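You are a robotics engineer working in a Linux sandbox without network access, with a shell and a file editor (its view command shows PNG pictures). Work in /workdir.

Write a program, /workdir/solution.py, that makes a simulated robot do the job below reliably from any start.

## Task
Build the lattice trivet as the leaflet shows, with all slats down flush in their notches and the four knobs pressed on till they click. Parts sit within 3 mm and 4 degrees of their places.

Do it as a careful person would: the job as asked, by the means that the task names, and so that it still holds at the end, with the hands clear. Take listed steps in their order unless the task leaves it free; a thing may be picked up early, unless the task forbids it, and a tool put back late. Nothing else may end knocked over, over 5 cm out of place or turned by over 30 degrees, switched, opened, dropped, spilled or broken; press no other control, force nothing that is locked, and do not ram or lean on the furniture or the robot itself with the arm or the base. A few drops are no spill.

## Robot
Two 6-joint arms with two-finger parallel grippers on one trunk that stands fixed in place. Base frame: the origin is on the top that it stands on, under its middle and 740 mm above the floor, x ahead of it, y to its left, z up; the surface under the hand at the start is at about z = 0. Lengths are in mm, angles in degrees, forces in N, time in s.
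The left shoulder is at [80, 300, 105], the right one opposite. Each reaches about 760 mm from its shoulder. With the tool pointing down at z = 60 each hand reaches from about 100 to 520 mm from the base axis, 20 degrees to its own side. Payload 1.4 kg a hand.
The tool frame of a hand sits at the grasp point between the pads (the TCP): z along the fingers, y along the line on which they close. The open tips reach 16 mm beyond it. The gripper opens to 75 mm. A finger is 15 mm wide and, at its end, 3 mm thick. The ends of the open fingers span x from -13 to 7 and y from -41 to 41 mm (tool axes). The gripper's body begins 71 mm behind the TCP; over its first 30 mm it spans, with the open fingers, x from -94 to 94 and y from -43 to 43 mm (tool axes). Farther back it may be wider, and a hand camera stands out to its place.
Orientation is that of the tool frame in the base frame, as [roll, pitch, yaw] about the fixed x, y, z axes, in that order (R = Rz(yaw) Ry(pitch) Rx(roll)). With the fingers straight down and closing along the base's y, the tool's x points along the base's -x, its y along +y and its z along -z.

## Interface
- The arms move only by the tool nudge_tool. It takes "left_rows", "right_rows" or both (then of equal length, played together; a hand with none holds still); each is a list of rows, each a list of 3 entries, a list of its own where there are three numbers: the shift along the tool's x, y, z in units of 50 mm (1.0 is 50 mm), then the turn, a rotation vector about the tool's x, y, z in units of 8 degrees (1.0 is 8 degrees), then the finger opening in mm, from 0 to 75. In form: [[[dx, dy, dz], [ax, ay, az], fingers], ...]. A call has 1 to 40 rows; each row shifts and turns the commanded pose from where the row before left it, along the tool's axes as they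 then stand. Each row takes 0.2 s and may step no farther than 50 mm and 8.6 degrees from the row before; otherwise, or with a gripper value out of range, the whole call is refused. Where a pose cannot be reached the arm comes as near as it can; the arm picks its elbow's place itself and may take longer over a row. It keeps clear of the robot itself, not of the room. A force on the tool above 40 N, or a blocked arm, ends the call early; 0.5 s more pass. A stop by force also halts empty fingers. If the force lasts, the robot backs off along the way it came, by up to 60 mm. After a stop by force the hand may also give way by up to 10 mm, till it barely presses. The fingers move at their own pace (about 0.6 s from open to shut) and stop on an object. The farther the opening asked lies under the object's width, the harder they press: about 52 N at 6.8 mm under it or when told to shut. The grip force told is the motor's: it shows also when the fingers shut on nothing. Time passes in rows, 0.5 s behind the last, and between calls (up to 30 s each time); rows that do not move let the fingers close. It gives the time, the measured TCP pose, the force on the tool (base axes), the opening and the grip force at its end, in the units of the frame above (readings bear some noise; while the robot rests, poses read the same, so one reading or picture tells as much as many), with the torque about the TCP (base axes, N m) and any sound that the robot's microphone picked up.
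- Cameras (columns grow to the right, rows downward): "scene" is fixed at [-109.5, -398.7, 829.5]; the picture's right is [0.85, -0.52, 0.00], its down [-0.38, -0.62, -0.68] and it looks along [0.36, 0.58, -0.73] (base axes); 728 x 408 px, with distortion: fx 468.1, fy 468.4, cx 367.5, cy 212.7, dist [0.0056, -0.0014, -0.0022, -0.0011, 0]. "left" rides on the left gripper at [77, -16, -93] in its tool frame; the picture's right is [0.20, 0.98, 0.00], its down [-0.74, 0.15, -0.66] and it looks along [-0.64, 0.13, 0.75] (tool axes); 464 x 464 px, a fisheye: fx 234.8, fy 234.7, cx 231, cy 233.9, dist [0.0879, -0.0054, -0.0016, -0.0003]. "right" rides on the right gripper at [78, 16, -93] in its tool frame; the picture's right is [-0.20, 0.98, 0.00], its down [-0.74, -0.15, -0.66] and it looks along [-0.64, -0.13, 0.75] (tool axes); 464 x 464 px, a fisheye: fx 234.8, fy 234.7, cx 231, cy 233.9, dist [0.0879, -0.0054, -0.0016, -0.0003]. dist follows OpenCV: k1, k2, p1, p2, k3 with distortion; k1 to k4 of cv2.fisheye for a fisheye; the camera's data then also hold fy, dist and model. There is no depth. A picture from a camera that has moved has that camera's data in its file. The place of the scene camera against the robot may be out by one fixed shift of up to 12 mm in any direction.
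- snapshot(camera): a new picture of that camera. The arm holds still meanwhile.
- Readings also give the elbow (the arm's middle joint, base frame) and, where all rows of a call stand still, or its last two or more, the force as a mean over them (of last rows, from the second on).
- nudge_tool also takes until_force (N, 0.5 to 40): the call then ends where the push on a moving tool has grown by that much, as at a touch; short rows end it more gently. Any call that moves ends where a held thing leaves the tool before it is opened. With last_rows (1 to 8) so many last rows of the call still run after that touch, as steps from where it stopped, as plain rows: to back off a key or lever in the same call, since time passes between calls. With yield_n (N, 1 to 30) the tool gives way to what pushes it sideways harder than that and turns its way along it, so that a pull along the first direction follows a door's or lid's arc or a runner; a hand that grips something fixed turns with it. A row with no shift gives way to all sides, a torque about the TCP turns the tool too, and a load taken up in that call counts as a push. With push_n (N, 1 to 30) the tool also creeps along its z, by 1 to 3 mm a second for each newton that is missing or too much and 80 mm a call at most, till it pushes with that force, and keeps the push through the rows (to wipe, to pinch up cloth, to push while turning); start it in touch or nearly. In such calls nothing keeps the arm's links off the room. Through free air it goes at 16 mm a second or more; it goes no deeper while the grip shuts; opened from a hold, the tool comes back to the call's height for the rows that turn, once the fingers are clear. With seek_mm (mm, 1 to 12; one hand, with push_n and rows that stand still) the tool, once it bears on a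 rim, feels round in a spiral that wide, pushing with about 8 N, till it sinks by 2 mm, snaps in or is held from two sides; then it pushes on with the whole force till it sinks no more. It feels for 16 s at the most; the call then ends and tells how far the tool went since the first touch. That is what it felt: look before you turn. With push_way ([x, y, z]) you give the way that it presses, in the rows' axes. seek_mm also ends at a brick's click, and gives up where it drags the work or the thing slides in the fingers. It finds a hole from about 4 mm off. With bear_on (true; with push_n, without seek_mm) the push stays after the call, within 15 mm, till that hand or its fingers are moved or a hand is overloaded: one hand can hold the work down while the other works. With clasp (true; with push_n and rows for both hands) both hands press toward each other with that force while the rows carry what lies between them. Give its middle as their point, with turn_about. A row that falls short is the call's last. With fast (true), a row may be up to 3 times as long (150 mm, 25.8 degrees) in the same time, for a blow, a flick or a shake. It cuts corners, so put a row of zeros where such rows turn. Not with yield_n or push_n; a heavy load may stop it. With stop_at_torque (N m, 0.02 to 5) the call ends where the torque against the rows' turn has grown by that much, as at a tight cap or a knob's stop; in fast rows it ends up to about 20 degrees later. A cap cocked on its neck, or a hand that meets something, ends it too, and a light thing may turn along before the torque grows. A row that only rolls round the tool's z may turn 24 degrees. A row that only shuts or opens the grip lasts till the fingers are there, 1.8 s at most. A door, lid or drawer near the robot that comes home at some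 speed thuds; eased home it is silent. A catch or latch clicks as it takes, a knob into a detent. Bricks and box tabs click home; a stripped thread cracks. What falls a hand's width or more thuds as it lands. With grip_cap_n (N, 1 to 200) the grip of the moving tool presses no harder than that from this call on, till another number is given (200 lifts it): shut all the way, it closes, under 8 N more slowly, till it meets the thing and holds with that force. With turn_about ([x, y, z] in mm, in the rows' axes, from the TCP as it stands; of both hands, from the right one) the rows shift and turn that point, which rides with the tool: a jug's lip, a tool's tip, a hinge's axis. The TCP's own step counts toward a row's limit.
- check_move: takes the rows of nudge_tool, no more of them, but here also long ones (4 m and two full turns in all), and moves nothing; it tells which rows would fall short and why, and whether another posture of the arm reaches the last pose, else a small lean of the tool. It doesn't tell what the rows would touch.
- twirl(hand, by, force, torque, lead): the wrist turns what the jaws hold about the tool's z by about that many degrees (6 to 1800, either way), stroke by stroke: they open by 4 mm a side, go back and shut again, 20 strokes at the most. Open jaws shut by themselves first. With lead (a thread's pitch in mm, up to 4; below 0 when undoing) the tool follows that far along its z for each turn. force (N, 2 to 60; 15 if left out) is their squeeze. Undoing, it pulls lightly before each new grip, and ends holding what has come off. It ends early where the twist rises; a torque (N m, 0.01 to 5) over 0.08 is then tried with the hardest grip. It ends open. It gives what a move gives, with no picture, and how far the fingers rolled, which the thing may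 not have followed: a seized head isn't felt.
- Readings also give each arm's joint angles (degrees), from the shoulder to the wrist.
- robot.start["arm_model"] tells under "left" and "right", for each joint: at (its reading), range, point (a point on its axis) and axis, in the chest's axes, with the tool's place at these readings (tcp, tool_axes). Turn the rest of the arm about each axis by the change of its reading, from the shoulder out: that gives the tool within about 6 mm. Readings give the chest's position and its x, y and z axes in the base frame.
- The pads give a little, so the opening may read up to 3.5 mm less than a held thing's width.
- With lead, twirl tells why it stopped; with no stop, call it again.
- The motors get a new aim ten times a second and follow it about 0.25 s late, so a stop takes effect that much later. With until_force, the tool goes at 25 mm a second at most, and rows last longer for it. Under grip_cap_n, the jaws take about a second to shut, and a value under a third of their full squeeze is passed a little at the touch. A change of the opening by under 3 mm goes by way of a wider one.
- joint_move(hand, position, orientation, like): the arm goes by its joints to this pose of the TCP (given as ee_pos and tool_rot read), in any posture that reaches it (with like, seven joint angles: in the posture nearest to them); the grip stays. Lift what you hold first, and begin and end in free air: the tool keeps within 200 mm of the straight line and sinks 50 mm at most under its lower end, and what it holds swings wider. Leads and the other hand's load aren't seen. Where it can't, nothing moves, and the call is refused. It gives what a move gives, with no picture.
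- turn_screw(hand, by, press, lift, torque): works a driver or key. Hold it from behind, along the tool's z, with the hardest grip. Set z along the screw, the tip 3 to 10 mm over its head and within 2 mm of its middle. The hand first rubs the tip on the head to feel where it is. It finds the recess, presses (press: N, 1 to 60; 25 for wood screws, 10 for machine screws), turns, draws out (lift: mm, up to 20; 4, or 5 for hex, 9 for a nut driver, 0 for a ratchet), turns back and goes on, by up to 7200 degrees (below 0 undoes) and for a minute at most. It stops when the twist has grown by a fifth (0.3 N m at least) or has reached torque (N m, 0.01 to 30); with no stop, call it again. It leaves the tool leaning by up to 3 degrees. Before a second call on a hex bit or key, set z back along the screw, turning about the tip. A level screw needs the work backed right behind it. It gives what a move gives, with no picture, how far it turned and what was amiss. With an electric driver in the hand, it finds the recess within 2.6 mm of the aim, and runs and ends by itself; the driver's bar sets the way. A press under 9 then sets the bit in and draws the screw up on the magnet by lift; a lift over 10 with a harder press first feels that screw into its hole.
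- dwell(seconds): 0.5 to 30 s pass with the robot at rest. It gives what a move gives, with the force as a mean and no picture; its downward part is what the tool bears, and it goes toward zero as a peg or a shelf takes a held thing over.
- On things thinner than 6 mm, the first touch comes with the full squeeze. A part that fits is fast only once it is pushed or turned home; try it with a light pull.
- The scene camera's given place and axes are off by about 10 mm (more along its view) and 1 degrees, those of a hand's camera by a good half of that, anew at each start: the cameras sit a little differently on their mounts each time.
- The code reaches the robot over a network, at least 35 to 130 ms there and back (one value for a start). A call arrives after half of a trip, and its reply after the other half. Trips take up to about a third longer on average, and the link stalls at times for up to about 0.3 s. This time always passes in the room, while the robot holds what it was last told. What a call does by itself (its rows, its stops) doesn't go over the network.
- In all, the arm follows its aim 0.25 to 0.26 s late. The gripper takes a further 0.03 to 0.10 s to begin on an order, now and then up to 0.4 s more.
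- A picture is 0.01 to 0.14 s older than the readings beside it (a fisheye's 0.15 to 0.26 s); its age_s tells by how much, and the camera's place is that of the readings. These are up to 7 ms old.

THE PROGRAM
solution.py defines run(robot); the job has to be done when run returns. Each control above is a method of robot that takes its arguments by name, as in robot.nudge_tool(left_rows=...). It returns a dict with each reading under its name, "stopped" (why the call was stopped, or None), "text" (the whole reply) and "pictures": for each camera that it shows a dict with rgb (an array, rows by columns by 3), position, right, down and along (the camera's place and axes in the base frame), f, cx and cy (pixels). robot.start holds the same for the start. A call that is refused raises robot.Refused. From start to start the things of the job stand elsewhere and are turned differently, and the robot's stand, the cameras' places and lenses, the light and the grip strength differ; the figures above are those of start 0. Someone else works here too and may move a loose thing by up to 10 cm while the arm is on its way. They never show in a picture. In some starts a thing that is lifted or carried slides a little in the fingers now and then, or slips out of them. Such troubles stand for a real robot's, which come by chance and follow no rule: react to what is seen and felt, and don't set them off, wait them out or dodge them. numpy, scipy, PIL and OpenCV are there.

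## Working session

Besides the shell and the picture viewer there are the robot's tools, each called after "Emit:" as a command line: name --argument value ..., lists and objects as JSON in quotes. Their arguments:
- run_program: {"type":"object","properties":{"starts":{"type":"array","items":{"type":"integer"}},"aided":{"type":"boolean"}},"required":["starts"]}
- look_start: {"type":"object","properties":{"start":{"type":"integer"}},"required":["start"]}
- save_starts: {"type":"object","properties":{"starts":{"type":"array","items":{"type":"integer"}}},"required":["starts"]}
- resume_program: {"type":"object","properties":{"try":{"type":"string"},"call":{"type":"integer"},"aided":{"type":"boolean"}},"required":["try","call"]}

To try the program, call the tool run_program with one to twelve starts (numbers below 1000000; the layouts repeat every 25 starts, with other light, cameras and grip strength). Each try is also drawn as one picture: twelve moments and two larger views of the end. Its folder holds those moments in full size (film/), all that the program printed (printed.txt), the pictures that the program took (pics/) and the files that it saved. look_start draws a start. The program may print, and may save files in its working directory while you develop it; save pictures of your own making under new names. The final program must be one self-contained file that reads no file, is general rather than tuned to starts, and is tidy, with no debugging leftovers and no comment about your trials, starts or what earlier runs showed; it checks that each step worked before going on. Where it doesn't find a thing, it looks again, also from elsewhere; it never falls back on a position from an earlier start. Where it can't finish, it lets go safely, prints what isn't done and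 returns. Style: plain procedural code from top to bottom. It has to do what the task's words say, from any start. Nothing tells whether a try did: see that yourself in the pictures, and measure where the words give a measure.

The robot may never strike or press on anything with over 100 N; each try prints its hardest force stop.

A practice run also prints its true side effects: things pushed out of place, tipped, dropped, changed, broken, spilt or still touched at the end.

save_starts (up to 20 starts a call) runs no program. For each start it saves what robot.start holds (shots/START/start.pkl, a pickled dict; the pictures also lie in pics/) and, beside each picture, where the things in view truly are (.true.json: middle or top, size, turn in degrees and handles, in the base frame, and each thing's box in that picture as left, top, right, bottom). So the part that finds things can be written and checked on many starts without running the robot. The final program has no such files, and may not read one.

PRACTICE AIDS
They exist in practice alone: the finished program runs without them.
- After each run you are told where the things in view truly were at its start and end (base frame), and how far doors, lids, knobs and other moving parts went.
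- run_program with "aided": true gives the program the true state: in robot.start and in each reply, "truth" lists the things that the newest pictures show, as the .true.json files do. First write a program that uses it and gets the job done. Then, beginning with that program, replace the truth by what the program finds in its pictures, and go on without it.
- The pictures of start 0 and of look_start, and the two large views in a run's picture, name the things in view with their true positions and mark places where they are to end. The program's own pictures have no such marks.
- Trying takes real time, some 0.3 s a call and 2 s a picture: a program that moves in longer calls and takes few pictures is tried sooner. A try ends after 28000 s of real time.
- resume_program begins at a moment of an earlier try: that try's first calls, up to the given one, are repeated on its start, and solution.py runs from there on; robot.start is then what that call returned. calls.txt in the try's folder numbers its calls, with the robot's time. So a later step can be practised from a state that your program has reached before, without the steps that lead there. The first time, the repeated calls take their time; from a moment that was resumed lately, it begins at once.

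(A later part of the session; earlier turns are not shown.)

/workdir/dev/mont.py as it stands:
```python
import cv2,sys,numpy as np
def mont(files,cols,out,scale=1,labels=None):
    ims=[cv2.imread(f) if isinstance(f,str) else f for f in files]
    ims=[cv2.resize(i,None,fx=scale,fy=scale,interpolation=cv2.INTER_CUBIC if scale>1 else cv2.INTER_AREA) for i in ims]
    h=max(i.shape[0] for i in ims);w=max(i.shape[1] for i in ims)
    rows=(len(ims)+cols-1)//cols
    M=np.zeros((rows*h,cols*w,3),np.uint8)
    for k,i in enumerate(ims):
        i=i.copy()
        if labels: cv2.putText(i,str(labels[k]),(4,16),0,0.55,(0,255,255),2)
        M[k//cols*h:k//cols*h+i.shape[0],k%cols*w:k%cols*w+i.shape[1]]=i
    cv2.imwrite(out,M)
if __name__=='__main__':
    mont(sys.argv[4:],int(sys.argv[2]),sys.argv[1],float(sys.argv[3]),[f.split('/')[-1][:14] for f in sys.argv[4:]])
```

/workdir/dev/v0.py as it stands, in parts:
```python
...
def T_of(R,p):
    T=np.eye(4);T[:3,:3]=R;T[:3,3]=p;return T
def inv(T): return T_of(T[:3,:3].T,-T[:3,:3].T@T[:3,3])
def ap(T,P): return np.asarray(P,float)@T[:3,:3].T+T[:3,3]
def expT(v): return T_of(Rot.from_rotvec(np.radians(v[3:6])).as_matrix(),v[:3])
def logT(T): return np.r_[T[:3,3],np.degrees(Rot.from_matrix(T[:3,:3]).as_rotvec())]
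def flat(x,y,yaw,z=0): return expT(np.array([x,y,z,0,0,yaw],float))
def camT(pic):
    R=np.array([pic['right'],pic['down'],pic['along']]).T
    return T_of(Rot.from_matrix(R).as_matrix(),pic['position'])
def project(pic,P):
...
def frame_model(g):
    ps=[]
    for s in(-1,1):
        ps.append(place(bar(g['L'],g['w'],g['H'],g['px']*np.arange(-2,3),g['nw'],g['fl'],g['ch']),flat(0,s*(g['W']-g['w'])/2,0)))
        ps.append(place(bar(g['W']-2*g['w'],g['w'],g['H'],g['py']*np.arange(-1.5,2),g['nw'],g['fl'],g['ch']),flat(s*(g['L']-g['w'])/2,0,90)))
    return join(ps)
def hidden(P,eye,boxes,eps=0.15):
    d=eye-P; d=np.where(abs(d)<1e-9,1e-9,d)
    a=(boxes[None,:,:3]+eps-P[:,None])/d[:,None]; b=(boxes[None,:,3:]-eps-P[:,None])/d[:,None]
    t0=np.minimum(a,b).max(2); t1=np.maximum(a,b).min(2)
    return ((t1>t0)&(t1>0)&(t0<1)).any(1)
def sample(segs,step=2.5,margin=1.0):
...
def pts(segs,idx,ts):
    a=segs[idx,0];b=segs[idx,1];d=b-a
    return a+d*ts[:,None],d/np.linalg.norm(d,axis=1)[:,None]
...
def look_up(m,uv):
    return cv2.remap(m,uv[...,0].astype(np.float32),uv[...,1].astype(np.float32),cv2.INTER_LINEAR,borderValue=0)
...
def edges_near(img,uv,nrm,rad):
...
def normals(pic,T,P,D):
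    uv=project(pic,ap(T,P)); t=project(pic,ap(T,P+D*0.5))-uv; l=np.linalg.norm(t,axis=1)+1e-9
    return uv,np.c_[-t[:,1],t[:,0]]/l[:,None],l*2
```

```bash
cd /workdir; d=$(ls -d runs/*start0 | tail -1); echo $d; cut -c1-330 $d/printed.txt | sed 's/  */ /g'
```

```text
runs/005_start0
 1.5 cmd [300. 250. 130.] err [-0.1 -0.4 -0.7] [-0.38 1.58 1.81] F [3.0, -0.7, 1.5] J [13.9, 4.6, 0.0, 99.0, 77.8, 89.3, -14.2] None
 4.2 cmd [264. 231. 70.] err [-3.1 0.7 -0.9] [0.08 1.3 2.6 ] F [3.5, -0.9, 0.8] J [28.9, -7.0, 0.0, 124.0, 64.2, 89.4, -63.4] None
dwell 6.5 [263.9, 230.2, 68.6] [-179.3, 0.3, 86.0] F [2.9, -1.5, 0.8] [0.02, 0.07, 0.08] g 75.0 0.1 J [29.0, -7.1, 0.0, 124.1, 63.5, 89.4, -65.0] None []
ax0 7.5 cmd [265. 231. 70.] err [-1.1 -0.8 -1.4] [-0.24 0.72 0.8 ] F [2.7, -2.0, 0.5] J [29.0, -7.1, 0.0, 124.1, 63.5, 89.4, -65.1] None
ax0 8.3 cmd [266. 231. 70.] err [-1.9 -0.6 -1.5] [-0.24 0.72 0.7 ] F [0.6, -0.8, 0.1] J [29.0, -7.1, 0.0, 124.1, 63.5, 89.4, -65.3] None
ax0 9.2 cmd [267. 231. 70.] err [-2.6 -0.4 -1.5] [-0.24 0.72 0.6 ] F [0.6, -0.1, 0.2] J [28.9, -7.1, 0.0, 124.1, 63.5, 89.4, -65.5] None
ax0 10.0 cmd [268. 231. 70.] err [-3.4 -0.1 -1.5] [-0.24 0.72 0.5 ] F [0.3, 0.0, 0.4] J [28.9, -7.1, 0.0, 124.1, 63.5, 89.4, -65.5] None
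ax0 10.9 cmd [270. 231. 70.] err [-5.2 0.3 -1.5] [-0.24 0.72 0.4 ] F [-2.3, 0.1, -0.8] J [28.8, -7.0, 0.0, 124.1, 63.5, 89.4, -65.8] None
ax0 11.9 cmd [272. 231. 70.] err [-6.8 0.3 -1.9] [-0.23 0.82 0.3 ] F [-3.3, 0.6, -1.1] J [28.7, -6.9, 0.0, 124.1, 63.4, 89.4, -66.0] None
ax0 12.7 cmd [274. 231. 70.] err [-8.4 0.3 -3.2] [0. 1.2 0.1] F [-4.5, 0.9, -1.6] J [28.7, -6.4, 0.0, 124.0, 63.5, 89.4, -66.2] None
ax0 13.6 cmd [276. 231. 70.] err [-8.6 0.9 -3.4] [0. 1.2 0.2] F [-4.0, 1.1, -1.4] J [28.4, -6.1, 0.0, 123.8, 63.4, 89.4, -66.5] None
ax0 14.6 cmd [274. 231. 70.] err [-6.2 1. -3.3] [0. 1.2 0.1] F [-2.7, 0.7, -1.8] J [28.3, -6.1, 0.0, 123.7, 63.4, 89.4, -66.6] None
ax0 15.4 cmd [272. 231. 70.] err [-4.2 0.8 -3.2] [0. 1.2 0.1] F [-0.4, -0.6, -1.5] J [28.4, -6.1, 0.0, 123.7, 63.4, 89.4, -66.6] None
ax0 16.3 cmd [270. 231. 70.] err [-2.5 0.5 -3.1] [ 0. 1.2 -0. ] F [0.2, 0.3, -0.1] J [28.5, -6.1, 0.0, 123.7, 63.4, 89.4, -66.5] None
ax0 17.3 cmd [268. 231. 70.] err [-0.6 0. -3. ] [-0. 1.1 -0.1] F [2.7, -0.6, -0.1] J [28.6, -6.2, 0.0, 123.7, 63.4, 89.4, -66.5] None
ax0 18.1 cmd [266. 231. 70.] err [ 1.5 -0.2 -1.7] [-0.24 0.72 -0.1 ] F [3.0, -1.0, 0.4] J [28.7, -6.6, 0.0, 123.7, 63.4, 89.4, -66.5] None
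ax0 19.0 cmd [264. 231. 70.] err [ 3.3 -0.6 -0.2] [-0.47 0.34 -0.1 ] F [4.1, -1.1, 0.8] J [28.8, -7.0, 0.0, 123.7, 63.4, 89.4, -66.3] None
ax0 20.0 cmd [262. 231. 70.] err [ 3. -0.1 -1. ] [-0.35 0.53 -0.1 ] F [3.4, -0.6, 1.5] J [28.9, -7.4, 0.0, 124.3, 63.4, 89.4, -66.2] None
ax0 20.8 cmd [260. 231. 70.] err [ 3.4 -0.5 -0.8] [-0.36 0.43 -0.1 ] F [3.7, -0.5, 1.1] J [29.2, -7.7, 0.0, 124.5, 63.4, 89.4, -66.0] None
ax0 21.7 cmd [258. 231. 70.] err [ 3.9 -0.6 -0.8] [-0.47 0.34 -0.2 ] F [4.4, -1.2, 2.4] J [29.4, -8.1, 0.0, 124.8, 63.4, 89.4, -65.7] None
ax0 22.7 cmd [260. 231. 70.] err [ 1.7 -0.6 -0.8] [-0.47 0.34 -0.1 ] F [1.8, -0.2, 1.0] J [29.4, -8.2, 0.0, 124.9, 63.4, 89.4, -65.7] None
ax0 23.5 cmd [262. 231. 70.] err [-0.3 -0.4 -0.8] [-0.46 0.44 -0.1 ] F [0.3, 1.0, 0.0] J [29.4, -8.2, 0.0, 124.9, 63.4, 89.4, -65.7] None
ax0 24.4 cmd [264. 231. 70.] err [-2.3 0.1 -0.8] [-0.36 0.43 -0. ] F [-0.6, 0.5, -0.8] J [29.3, -8.1, 0.0, 124.9, 63.4, 89.4, -65.8] None
ax1 25.3 cmd [264. 232. 70.] err [-2. -0.4 -0.8] [-0.36 0.43 0.1 ] F [-0.6, -0.9, -0.3] J [29.1, -8.2, 0.0, 124.9, 63.4, 89.5, -65.8] None
ax1 26.3 cmd [264. 233. 70.] err [-2. -1.5 -0.8] [-0.37 0.33 0.1 ] F [-1.6, -0.7, -1.0] J [29.1, -8.2, 0.0, 124.9, 63.4, 89.5, -65.8] None
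ax1 27.1 cmd [264. 234. 70.] err [-1.9 -2.3 -0.8] [-0.37 0.33 0.1 ] F [-0.8, -0.4, 0.3] J [29.1, -8.2, 0.0, 124.9, 63.4, 89.5, -65.8] None
ax1 28.0 cmd [264. 235. 70.] err [-1.6 -2.7 -0.7] [-0.37 0.33 0.1 ] F [0.4, -0.7, -0.8] J [28.9, -8.2, 0.0, 124.9, 63.4, 89.5, -66.0] None
ax1 28.8 cmd [264. 237. 70.] err [-0.4 -2.1 -0.9] [-0.37 0.33 0.2 ] F [0.5, -2.0, 1.0] J [28.2, -8.2, 0.0, 124.9, 63.4, 89.5, -66.6] None
ax1 29.8 cmd [264. 239. 70.] err [-0.2 -3.2 -1. ] [-0.37 0.33 0.2 ] F [1.6, -2.1, 0.9] J [27.9, -8.2, 0.0, 124.9, 63.4, 89.5, -66.9] None
ax1 30.7 cmd [264. 241. 70.] err [ 0.3 -4. -0.8] [-0.37 0.33 0.1 ] F [1.6, -2.1, 0.8] J [27.7, -8.2, 0.0, 125.0, 63.4, 89.5, -67.2] None
ax1 31.5 cmd [264. 243. 70.] err [ 1.1 -4. -1. ] [-0.37 0.33 0.1 ] F [1.6, -2.5, 0.6] J [27.2, -8.2, 0.0, 125.0, 63.4, 89.5, -67.7] None
ax1 32.5 cmd [264. 241. 70.] err [ 1.1 -2.1 -1. ] [-0.37 0.33 0.1 ] F [1.9, -1.1, -0.6] J [27.2, -8.2, 0.0, 125.0, 63.4, 89.5, -67.8] None
ax1 33.3 cmd [264. 239. 70.] err [ 1. -1.2 -0.9] [-0.36 0.43 -0.2 ] F [2.7, -1.0, 0.6] J [27.4, -8.2, 0.0, 125.0, 63.4, 89.5, -67.7] None
ax1 34.2 cmd [264. 237. 70.] err [ 0.8 0.3 -0.9] [-0.36 0.43 -0.2 ] F [1.9, 0.4, 0.4] J [27.6, -8.2, 0.0, 125.0, 63.4, 89.5, -67.6] None
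ax1 35.2 cmd [264. 235. 70.] err [ 0.1 0.7 -1.1] [-0.36 0.43 -0.2 ] F [1.8, 0.1, -0.1] J [28.0, -8.2, 0.0, 125.0, 63.4, 89.5, -67.2] None
ax1 36.1 cmd [264. 233. 70.] err [-1. 0.7 -1. ] [-0.37 0.33 -0.2 ] F [1.1, 1.3, -0.4] J [28.6, -8.2, 0.0, 124.9, 63.4, 89.5, -66.7] None
ax1 36.9 cmd [264. 231. 70.] err [-1.7 0.8 -1.1] [-0.37 0.33 -0.2 ] F [-0.3, 1.8, -1.1] J [29.1, -8.2, 0.0, 124.9, 63.4, 89.5, -66.1] None
ax1 38.0 cmd [264. 229. 70.] err [-2.5 1.8 -0.9] [-0.37 0.33 -0.2 ] F [-0.4, 2.1, 0.1] J [29.4, -8.2, 0.0, 124.9, 63.4, 89.5, -65.8] None
ax1 38.8 cmd [264. 227. 70.] err [-2.8 2.4 -1. ] [-0.37 0.33 -0.2 ] F [-0.5, 1.1, -0.5] J [29.8, -8.1, 0.0, 124.9, 63.4, 89.5, -65.4] None
ax1 39.6 cmd [264. 225. 70.] err [-3.8 2.7 -2.3] [-0.24 0.72 -0.2 ] F [-2.4, 2.9, -1.2] J [30.2, -7.7, 0.0, 124.9, 63.4, 89.4, -65.0] None
ax1 40.6 cmd [264. 227. 70.] err [-3.9 0.6 -2.2] [-0.24 0.72 -0.1 ] F [-2.9, 1.9, -1.3] J [30.2, -7.7, 0.0, 124.8, 63.4, 89.5, -64.8] None
ax1 41.5 cmd [264. 229. 70.] err [-3.6 -0.3 -1.9] [-0.24 0.72 0.2 ] F [-1.1, 1.1, -1.4] J [30.0, -7.7, 0.0, 124.9, 63.4, 89.5, -64.9] None
ax1 42.3 cmd [264. 231. 70.] err [-3.4 -1.7 -2.2] [-0.24 0.72 0.2 ] F [-1.6, -1.9, -0.7] J [29.8, -7.8, 0.0, 124.9, 63.4, 89.5, -65.0] None
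ax2 43.3 cmd [264. 231. 71.] err [-3.1 -1. -2.9] [-0.24 0.72 0.2 ] F [-1.6, -0.2, -1.5] J [29.6, -7.8, 0.0, 124.8, 63.4, 89.5, -65.2] None
ax2 44.2 cmd [264. 231. 72.] err [-3.1 -0.9 -3.8] [-0.24 0.72 0.2 ] F [-1.8, 0.1, -1.1] J [29.6, -7.8, 0.0, 124.8, 63.4, 89.5, -65.3] None
ax2 45.2 cmd [264. 231. 73.] err [-3.3 -0.8 -4.7] [-0.14 0.71 0.2 ] F [-0.9, -0.8, -2.1] J [29.6, -7.8, 0.0, 124.8, 63.5, 89.5, -65.3] None
ax2 46.0 cmd [264. 231. 74.] err [-3.6 -0.6 -5.5] [-0.13 0.81 0.1 ] F [-2.4, 0.1, -2.5] J [29.6, -7.8, 0.0, 124.8, 63.7, 89.5, -65.3] None
ax2 46.9 cmd [264. 231. 76.] err [-3.1 -0.6 -6. ] [-0.13 0.81 0.1 ] F [-2.1, 0.7, -2.7] J [29.6, -7.8, 0.0, 124.4, 64.0, 89.5, -65.3] None
ax2 47.9 cmd [264. 231. 78.] err [-3.9 -0.9 -6.1] [-0.01 1. -0. ] F [-0.6, 0.3, -2.5] J [29.7, -7.8, 0.0, 124.0, 64.7, 89.5, -65.3] None
ax2 48.7 cmd [264. 231. 80.] err [-3.2 -0.9 -6.4] [-0.01 1. 0.1 ] F [-1.2, 0.4, -2.4] J [29.6, -7.8, 0.0, 123.6, 65.0, 89.5, -65.3] None
ax2 49.6 cmd [264. 231. 82.] err [-3.7 -0.9 -7.1] [-0. 1.1 -0. ] F [-0.7, 1.1, -3.0] J [29.7, -7.8, 0.0, 123.3, 65.5, 89.5, -65.3] None
ax2 50.6 cmd [264. 231. 80.] err [-3.7 -0.4 -5.1] [0.09 1.1 0.1 ] F [0.1, -0.8, -1.9] J [29.6, -7.8, 0.0, 123.3, 65.5, 89.5, -65.3] None
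ax2 51.5 cmd [264. 231. 78.] err [-3.4 -0.6 -3.1] [-0.01 1.1 0.2 ] F [-0.3, -0.1, -0.8] J [29.6, -7.8, 0.0, 123.3, 65.4, 89.5, -65.3] None
ax2 52.3 cmd [264. 231. 76.] err [-3.2 -0.6 -1.1] [-0.01 1. 0.2 ] F [0.5, 0.2, 0.0] J [29.6, -7.8, 0.0, 123.3, 65.4, 89.5, -65.3] None
ax2 53.3 cmd [264. 231. 74.] err [-1.7 -1.6 0.6] [-0.25 0.62 0.2 ] F [0.4, -1.0, 1.5] J [29.6, -7.8, 0.0, 123.3, 64.9, 89.5, -65.3] None
ax2 54.1 cmd [264. 231. 72.] err [-0.1 -2.5 2.4] [-0.37 0.33 0.2 ] F [2.2, -1.9, 1.4] J [29.6, -7.8, 0.0, 123.4, 64.5, 89.5, -65.3] None
ax2 55.0 cmd [264. 231. 70.] err [ 0.2 -2.5 3.6] [-0.49 0.14 0.2 ] F [1.2, -1.3, 3.3] J [29.6, -7.8, 0.0, 123.5, 64.2, 89.5, -65.3] None
ax2 56.0 cmd [264. 231. 68.] err [-0.6 -1.9 2.5] [-0.48 0.24 0.2 ] F [1.5, -2.2, 1.8] J [29.5, -7.8, 0.0, 124.3, 63.5, 89.5, -65.3] None
ax2 56.9 cmd [264. 231. 66.] err [-0.6 -2. 3. ] [-0.48 0.24 0.1 ] F [1.3, -1.5, 2.5] J [29.6, -7.8, 0.0, 124.6, 63.2, 89.5, -65.3] None
ax2 57.7 cmd [264. 231. 64.] err [-1.1 -2.1 3.3] [-0.49 0.14 0.1 ] F [1.0, -1.5, 1.4] J [29.6, -7.8, 0.0, 125.0, 62.7, 89.5, -65.3] None
ax2 58.7 cmd [264. 231. 66.] err [-1. -2.3 1.2] [-0.49 0.14 0.1 ] F [0.2, -0.3, 1.0] J [29.7, -7.8, 0.0, 125.0, 62.6, 89.5, -65.3] None
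ax2 59.6 cmd [264. 231. 68.] err [-1.2 -2.2 -0.7] [-0.49 0.14 -0. ] F [0.3, 0.1, -0.1] J [29.7, -7.8, 0.0, 125.0, 62.7, 89.5, -65.3] None
ax2 60.4 cmd [264. 231. 70.] err [-1.4 -2.3 -2.7] [-0.49 0.14 -0. ] F [-0.3, -0.5, -0.9] J [29.7, -7.8, 0.0, 125.0, 62.7, 89.5, -65.3] None
yaw0.5 61.5 cmd [264. 231. 70.] err [-1.2 -1.9 -2.6] [-0.49 0.14 -0.4 ] F [0.4, -0.5, -0.6] J [29.6, -7.8, 0.0, 125.0, 62.7, 89.5, -65.2] None
yaw1 62.4 cmd [264. 231. 70.] err [-1.3 -1.7 -2.6] [-0.49 0.14 -0.6 ] F [0.1, 0.1, -1.5] J [29.6, -7.8, 0.0, 125.0, 62.7, 89.5, -65.1] None
yaw1.5 63.2 cmd [264. 231. 70.] err [-1.4 -1.6 -2.6] [-0.49 0.13 -0.8 ] F [-1.9, 0.5, -1.0] J [29.5, -7.8, 0.0, 125.0, 62.7, 89.5, -64.7] None
yaw2 64.0 cmd [264. 231. 70.] err [-1.6 -1.6 -2.6] [-0.49 0.13 -1. ] F [-1.4, 0.2, -1.0] J [29.5, -7.8, 0.0, 125.0, 62.7, 89.5, -64.4] None
yaw3 65.1 cmd [264. 231. 70.] err [-2.4 -1.5 -2.5] [-0.5 0.12 -1. ] F [-1.2, 0.7, -1.1] J [29.5, -7.8, 0.0, 124.9, 62.7, 89.5, -63.5] None
yaw4 65.9 cmd [264. 231. 70.] err [-2.9 -1.6 -2.5] [-0.5 0.11 -1. ] F [-2.6, 0.6, -1.1] J [29.5, -7.8, 0.0, 124.9, 62.7, 89.5, -62.5] None
yaw3 66.9 cmd [264. 231. 70.] err [-2.9 -1.7 -2.4] [-0.5 0.12 -0. ] F [-2.4, 1.8, -1.4] J [29.5, -7.8, 0.0, 124.9, 62.7, 89.5, -62.4] None
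yaw2 67.8 cmd [264. 231. 70.] err [-2.5 -1.6 -2.4] [-0.49 0.12 0.6 ] F [-1.6, 1.0, -0.9] J [29.5, -7.8, 0.0, 124.9, 62.7, 89.5, -63.0] None
yaw1 68.7 cmd [264. 231. 70.] err [-1.3 -1.6 -2.4] [-0.49 0.13 0.5 ] F [-1.0, -0.2, -1.0] J [29.5, -7.8, 0.0, 124.9, 62.7, 89.5, -64.1] None
yaw0 69.6 cmd [264. 231. 70.] err [-0.9 -1.8 -2.4] [-0.49 0.14 0.8 ] F [0.6, -0.7, -0.5] J [29.5, -7.8, 0.0, 124.9, 62.7, 89.5, -64.7] None
yaw-1 70.6 cmd [264. 231. 70.] err [-0.9 -2. -2.2] [-0.49 0.15 0.9 ] F [-0.3, -1.2, -1.4] J [29.6, -7.8, 0.0, 124.9, 62.8, 89.5, -65.5] None
yaw-2 71.4 cmd [264. 231. 70.] err [-0.2 -1.8 -2. ] [-0.39 0.15 0.8 ] F [1.2, -0.7, -0.8] J [29.6, -7.8, 0.0, 124.9, 62.9, 89.5, -66.6] None
yaw-3 72.4 cmd [264. 231. 70.] err [ 0.2 -1.8 -1.9] [-0.37 0.25 0.8 ] F [1.6, -1.2, -1.6] J [29.6, -7.8, 0.0, 124.9, 63.0, 89.5, -67.6] None
yaw-4 73.3 cmd [264. 231. 70.] err [ 0.5 -1.9 -1.8] [-0.35 0.36 0.9 ] F [1.2, -0.9, -1.5] J [29.6, -7.8, 0.0, 124.9, 63.1, 89.5, -68.5] None
yaw-2 74.4 cmd [264. 231. 70.] err [ 0.6 -1.6 -1.8] [-0.36 0.35 -0.9 ] F [0.2, 0.5, -0.2] J [29.5, -7.8, 0.0, 124.9, 63.0, 89.5, -68.3] None
yaw0 75.5 cmd [264. 231. 70.] err [-0.5 -1.4 -2.2] [-0.37 0.34 -1. ] F [-0.8, 0.2, -1.9] J [29.5, -7.8, 0.0, 124.9, 63.0, 89.5, -66.5] None
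pitch1 76.5 cmd [264. 231. 70.] err [-0.6 -1.1 -1.9] [-0.99 0.19 -0.7 ] F [-1.9, 1.9, -0.5] J [29.8, -7.8, 0.0, 124.8, 63.0, 90.0, -65.9] None
pitch2 77.5 cmd [264. 231. 70.] err [-0.5 -0.1 -1.1] [-1.02 -0.21 -0.21] F [-1.3, 2.6, -1.5] J [30.2, -7.7, 0.0, 124.8, 63.1, 91.0, -65.0] None
pitch3 78.4 cmd [264. 231. 70.] err [-1.4 -0.6 -1.3] [-1.01 -0.11 -0.31] F [-1.8, 2.4, -1.0] J [31.1, -7.3, 0.0, 124.8, 63.2, 91.9, -64.2] None
pitch4 79.2 cmd [264. 231. 70.] err [-1.6 0.3 -2.5] [-0.9 0.08 -0.4 ] F [-3.1, 3.2, -1.3] J [31.6, -6.7, 0.0, 124.7, 63.3, 92.8, -63.7] None
pitch3 80.2 cmd [264. 231. 70.] err [-1. 1. -2.5] [ 0.19 -0.12 -0.11] F [-2.2, 1.5, -1.6] J [31.4, -6.7, 0.0, 124.7, 63.3, 92.9, -63.6] None
pitch2 81.0 cmd [264. 231. 70.] err [-1.3 0.5 -2.8] [ 0.8 -0.07 0.1 ] F [-1.2, -0.9, -1.1] J [31.3, -6.7, 0.0, 124.8, 63.3, 92.5, -63.6] None
pitch1 81.9 cmd [264. 231. 70.] err [-1.5 0.9 -3.4] [1.03 0.31 0.21] F [-1.2, -1.2, -2.1] J [30.6, -6.8, 0.0, 124.8, 63.2, 91.7, -64.2] None
pitch0 82.7 cmd [264. 231. 70.] err [-1.4 1.3 -4.3] [1.25 0.6 0.41] F [0.1, -1.5, -0.5] J [29.8, -6.8, 0.0, 124.8, 63.2, 90.7, -64.8] None
pitch-1 83.8 cmd [264. 231. 70.] err [-1. 0.1 -2.7] [1.05 0.51 0.09] F [0.6, -2.0, -0.5] J [29.3, -7.4, 0.0, 124.8, 63.1, 89.7, -65.6] None
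pitch-2 84.6 cmd [264. 231. 70.] err [-0.4 0.5 -1.6] [0.92 0.22 0.19] F [1.4, -1.0, 0.2] J [28.6, -8.0, 0.0, 124.8, 63.1, 88.9, -66.2] None
pitch-3 85.5 cmd [264. 231. 70.] err [-0.4 0.2 -1.7] [1.24 0.4 0.28] F [1.2, -1.8, 0.2] J [28.1, -8.2, 0.0, 124.8, 63.0, 88.2, -66.6] None
pitch-4 86.3 cmd [264. 231. 70.] err [-0.1 -0.5 -0.2] [1.01 0.11 0.09] F [1.6, -2.0, 0.1] J [27.4, -8.8, 0.0, 124.9, 63.0, 87.1, -67.5] None
pitch-2 87.3 cmd [264. 231. 70.] err [ 0.1 -1.3 -0.1] [-0.88 0.28 -0.31] F [1.0, -0.3, 1.1] J [27.7, -8.8, 0.0, 124.8, 63.0, 87.3, -67.6] None
pitch0 88.1 cmd [264. 231. 70.] err [-0.7 -1.2 -0.3] [-1.1 0.1 -0.2] F [-1.1, 1.9, -1.1] J [29.0, -8.3, 0.0, 124.8, 63.1, 89.0, -66.2] None
g50 89.7 cmd [264. 231. 70.] err [-0.4 -0.3 -0.4] [-0.7 0.06 0. ] F [-2.4, 0.9, -0.7] J [29.0, -8.2, 0.0, 124.8, 63.1, 89.4, -66.0] None
g30 91.3 cmd [264. 231. 70.] err [-0.5 -0.4 -0.7] [-0.69 0.16 -0. ] F [-1.3, 2.1, 0.2] J [29.1, -8.1, 0.0, 124.7, 63.2, 89.4, -65.9] None
g20 93.3 cmd [264. 231. 70.] err [-0.3 -0.4 -0.7] [-0.69 0.16 -0. ] F [-0.8, 0.3, 0.6] J [29.1, -8.1, 0.0, 124.7, 63.1, 89.4, -65.9] None
g12 94.9 cmd [264. 231. 70.] err [-0.2 -0.5 -0.7] [-0.69 0.16 -0. ] F [-0.2, 1.4, -0.2] J [29.1, -8.1, 0.0, 124.7, 63.1, 89.4, -65.9] None
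g0 96.5 cmd [264. 231. 70.] err [-0.3 -0.5 -0.7] [-0.7 0.06 0. ] F [1.0, 0.4, -0.3] J [29.1, -8.1, 0.0, 124.8, 63.1, 89.4, -65.9] None
 97.7 cmd [264. 231. 70.] err [-0.3 -0.5 -0.7] [-0.69 0.16 -0. ] F [-0.6, 0.3, -0.7] J [29.1, -8.1, 0.0, 124.7, 63.1, 89.4, -65.9] None
Traceback (most recent call last):
 File "solution.py", line 48, in run
 p,R=pose(LOG[-1][1])
 ~~~~^^^^^^^^^^^^
 File "solution.py", line 6, in pose
 def pose(r,h='left'): return np.array(r[h+'_ee_pos'],float), rpy(r[h+'_tool_rot'])
 ~^^^^^^^^^^^^^
KeyError: 'left_ee_pos'
```

```bash
cd /workdir; cat >> dev/v0.py <<'E'
import json,glob
def load_pic(f):
    d=json.load(open(f.replace('.png','.json'))); d={k:(np.array(v) if isinstance(v,list) else v) for k,v in d.items()}
    d['rgb']=cv2.imread(f)[...,::-1].copy(); return d
def Tpose(r,h='left'): return T_of(Rot.from_euler('xyz',r[h+'_tool_rot'],degrees=True).as_matrix(),r[h+'_ee_pos'])
G1=dict(L=250,W=200,w=18,H=28,px=38,py=36,nw=12.8,fl=8,ch=0.01)
def refine(pic,T,P,D,boxes,valid,rads=(5,3,2,1.5,1.5)):
    img=cv2.GaussianBlur(pic['rgb'].astype(np.float32),(0,0),0.6)
    for rad in rads:
        v=~hidden(P,inv(T)[:3,3],boxes); uv,n,l=normals(pic,T,P,D)
        v&=(look_up(valid,uv[None])[0]>.99)&(l>.4); v=np.where(v)[0]
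        s,st=edges_near(img,uv[v],n[v],rad); ok=st>8; v=v[ok]; q=uv[v]+n[v]*s[ok,None]; w=np.minimum(st[ok]/30,1)
        f=lambda x:((project(pic,ap(expT(x)@T,P[v]))-q)*n[v]).sum(1)*w
        T=expT(least_squares(f,np.zeros(6),loss='cauchy',f_scale=rad/5,max_nfev=6).x)@T
    return T,np.median(abs(f(np.zeros(6)))),len(v)
E
cat > dev/t3.py <<'E'
import sys; sys.path.insert(0,'dev')
from v0 import *; from mont import mont
L=pickle.load(open('runs/004_start0/log.pkl','rb'))
pics=[r['pictures']['left'] for t,r in L if t=='s']
stack=np.array([p['rgb'] for p in pics]).astype(np.float32)
fm=(stack.max(3).max(0)<95)|(stack.std(0).max(2)<9); fm=cv2.dilate(fm.astype(np.uint8),np.ones((7,7)))>0
valid=(~fm).astype(np.float32)
use,Ts,g=pickle.load(open('dev/fit0.pkl','rb'))
E=Ts[5]@inv(flat(246,233,-95))@camT(pics[5])
segs,boxes=frame_model(G1); idx,ts=sample(segs,2); P,D=pts(segs,idx,ts)
X=inv(Tpose(L[0][1]))@camT(pics[0])
fs=sorted(glob.glob('runs/005_start0/pics/*left.png'))[2:]
for f in fs[:-5]:
    pic=load_pic(f); W=camT(pic)
    T,e,n=refine(pic,E@inv(W)@flat(246,233,-95),P,D,boxes,valid,(8,6,4,3,2,1.5,1.5))
    Wt=flat(246,233,-95)@inv(T); E=inv(Wt)@W
    a=W@inv(X); b=Wt@inv(X)
    print(f[-12:-9],n,'%.2f'%e,a[:3,3],b[:3,3]-a[:3,3],np.degrees(Rot.from_matrix(b[:3,:3]@a[:3,:3].T).as_rotvec()))
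Xs=[]
for i in range(40):
    s=pickle.load(open(f'shots/{i}/start.pkl','rb')); p=s['pictures']['left']
    Xs.append(np.r_[logT(inv(Tpose(s))@camT(p)),p['f'],p['cx'],p['cy'],p['dist']])
print(np.mean(Xs,0),np.std(Xs,0),sep='\n')
E
time python3 dev/t3.py; python3 dev/mont.py dev/a.png 3 1.3 $(ls runs/005_start0/pics/*left.png | tail -6)
```

```text
004 1680 0.23 [261.98 228.99  69.28] [ -1.88   0.48 -14.11] [-1.6   1.32  5.64]
007 1625 0.25 [263.18 228.62  68.98] [  0.27  -1.27 -14.64] [-1.88  0.77  3.83]
013 1594 0.25 [264.16 229.58  69.03] [ -0.22  -2.36 -14.77] [-1.93  0.76  3.56]
018 1606 0.25 [266.57 230.55  67.02] [ -0.7   -2.83 -14.71] [-1.93  0.72  3.48]
022 1609 0.26 [266.14 229.35  67.29] [  0.49  -1.43 -14.83] [-1.94  0.76  3.59]
027 1591 0.24 [266.   228.13  70.21] [  1.01  -0.99 -14.7 ] [-1.92  0.75  3.66]
031 1590 0.24 [260.76 228.44  69.7 ] [  0.83  -1.18 -14.83] [-1.94  0.77  3.64]
036 1589 0.26 [260.77 229.28  69.58] [  0.32  -2.03 -14.65] [-1.94  0.69  3.58]
043 1625 0.25 [262.54 233.13  69.57] [  0.44  -2.57 -14.63] [-2.03  0.8   3.48]
047 1645 0.24 [264.27 236.98  69.51] [  0.6   -2.72 -14.66] [-2.07  0.73  3.5 ]
052 1647 0.24 [263.81 235.22  69.53] [  0.87  -1.15 -14.76] [-2.03  0.72  3.65]
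056 1624 0.25 [260.87 229.36  69.48] [  0.84  -0.51 -14.65] [-1.95  0.73  3.64]
061 1545 0.26 [258.94 225.97  68.27] [  0.35  -1.05 -14.65] [-1.87  0.75  3.63]
065 1551 0.23 [259.68 227.65  68.34] [ -0.29  -2.75 -14.72] [-1.9   0.78  3.44]
072 1575 0.26 [259.95 228.39  70.6 ] [  0.22  -2.66 -15.24] [-1.97  0.64  3.47]
077 1610 0.26 [258.99 228.24  75.32] [  0.83  -2.26 -15.08] [-1.94  0.57  3.6 ]
081 1612 0.24 [259.69 228.57  75.31] [ -0.12  -2.44 -14.81] [-1.84  0.74  3.48]
086 1587 0.25 [263.19 226.67  73.65] [ -0.02  -2.38 -14.2 ] [-1.87  0.78  3.4 ]
090 1560 0.27 [262.17 226.83  67.66] [  0.05  -1.97 -14.33] [-1.88  0.79  3.54]
095 1543 0.25 [261.75 226.61  67.98] [  0.66  -1.78 -14.92] [-1.96  0.65  3.59]
100 1600 0.27 [261.52 227.51  67.76] [  0.47  -2.6  -14.59] [-1.97  0.65  3.28]
104 1607 0.26 [260.25 227.75  68.02] [  0.62  -2.72 -14.74] [-1.99  0.66  3.24]
107 1615 0.25 [260.73 227.66  67.98] [  0.49  -2.64 -14.62] [-1.97  0.7   3.6 ]
110 1575 0.25 [261.93 227.31  68.4 ] [  0.54  -2.39 -14.98] [-1.98  0.71  3.61]
114 1542 0.26 [262.8  227.31  68.41] [  0.44  -2.37 -14.95] [-1.97  0.65  3.68]
117 1475 0.22 [263.5  227.42  68.52] [  0.41  -2.41 -15.  ] [-1.97  0.65  3.74]
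119 1514 0.24 [263.49 227.46  68.33] [  0.4   -2.4  -14.78] [-1.96  0.68  3.22]
121 1546 0.24 [262.28 227.69  68.39] [  0.54  -2.37 -14.79] [-1.99  0.65  2.95]
127 1598 0.23 [261.46 229.67  67.7 ] [  0.8   -0.99 -15.28] [-2.31  0.56  3.68]
133 1614 0.24 [261.62 230.    66.32] [  0.53  -1.44 -15.  ] [-1.58  0.5   3.5 ]
138 1554 0.24 [263.16 228.23  70.38] [  0.27  -2.08 -14.43] [-1.56  0.75  3.54]
142 1580 0.25 [262.44 228.19  70.32] [  0.63  -2.08 -14.6 ] [-2.52  0.9   3.42]
144 1468 0.25 [262.62 228.83  70.12] [  0.81  -1.42 -14.72] [-2.02  0.78  3.66]
[ 77.39 -16.   -93.73 -34.35 -27.95  74.7  234.8  231.   233.9    0.09  -0.01  -0.    -0.  ]
[0.68 0.79 0.15 0.06 0.06 0.05 0.   0.   0.   0.   0.   0.   0.  ]
real	0m23.938s
user	0m27.018s
sys	0m0.862s
```

View /workdir/dev/a.png

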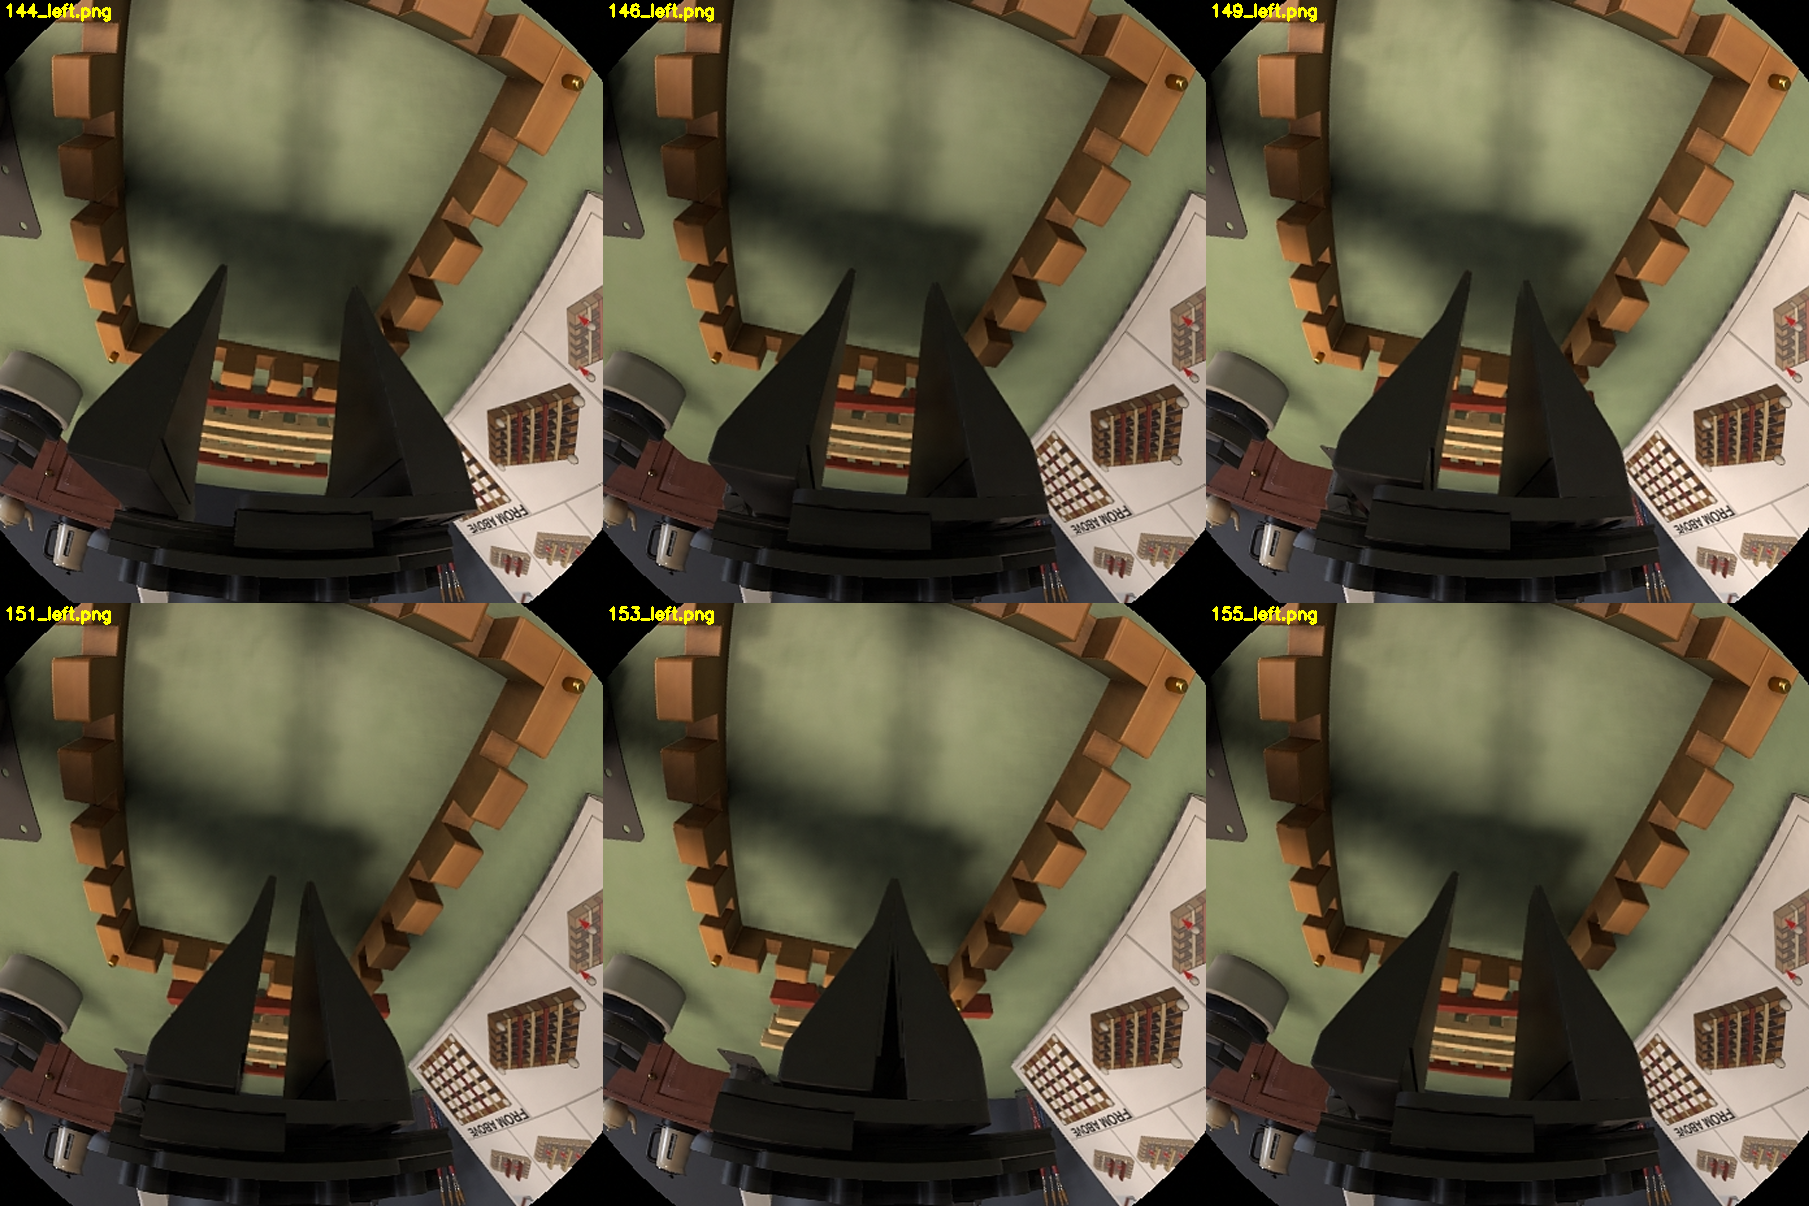

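```bash
cd /workdir; cat > dev/t4.py <<'E'
import sys; sys.path.insert(0,'dev')
from v0 import *; from mont import mont
ims=[];use=[0,1,5,7,8,13,20,21,22,23,24,17]
for i in use:
    s=pickle.load(open(f'shots/{i}/start.pkl','rb')); p=s['pictures']['scene']
    X,Y=np.meshgrid(np.arange(850,-100,-2.),np.arange(800,-400,-2.),indexing='ij')
    uv=project(p,ap(inv(camT(p)),np.stack([X,Y,X*0+10],-1)))
    im=look_up(p['rgb'],uv)[...,::-1].copy()
    c=(int((800-300)/2),int((850-60)/2))
    for r in(140,480): cv2.circle(im,c,r//2,(255,255,0),1)
    cv2.circle(im,(int((800+300)/2),int((850-60)/2)),240,(255,0,255),1)
    ims.append(im)
mont(ims,3,'dev/a.png',1,use)
E
python3 dev/t4.py
```

```text
(no output)
```

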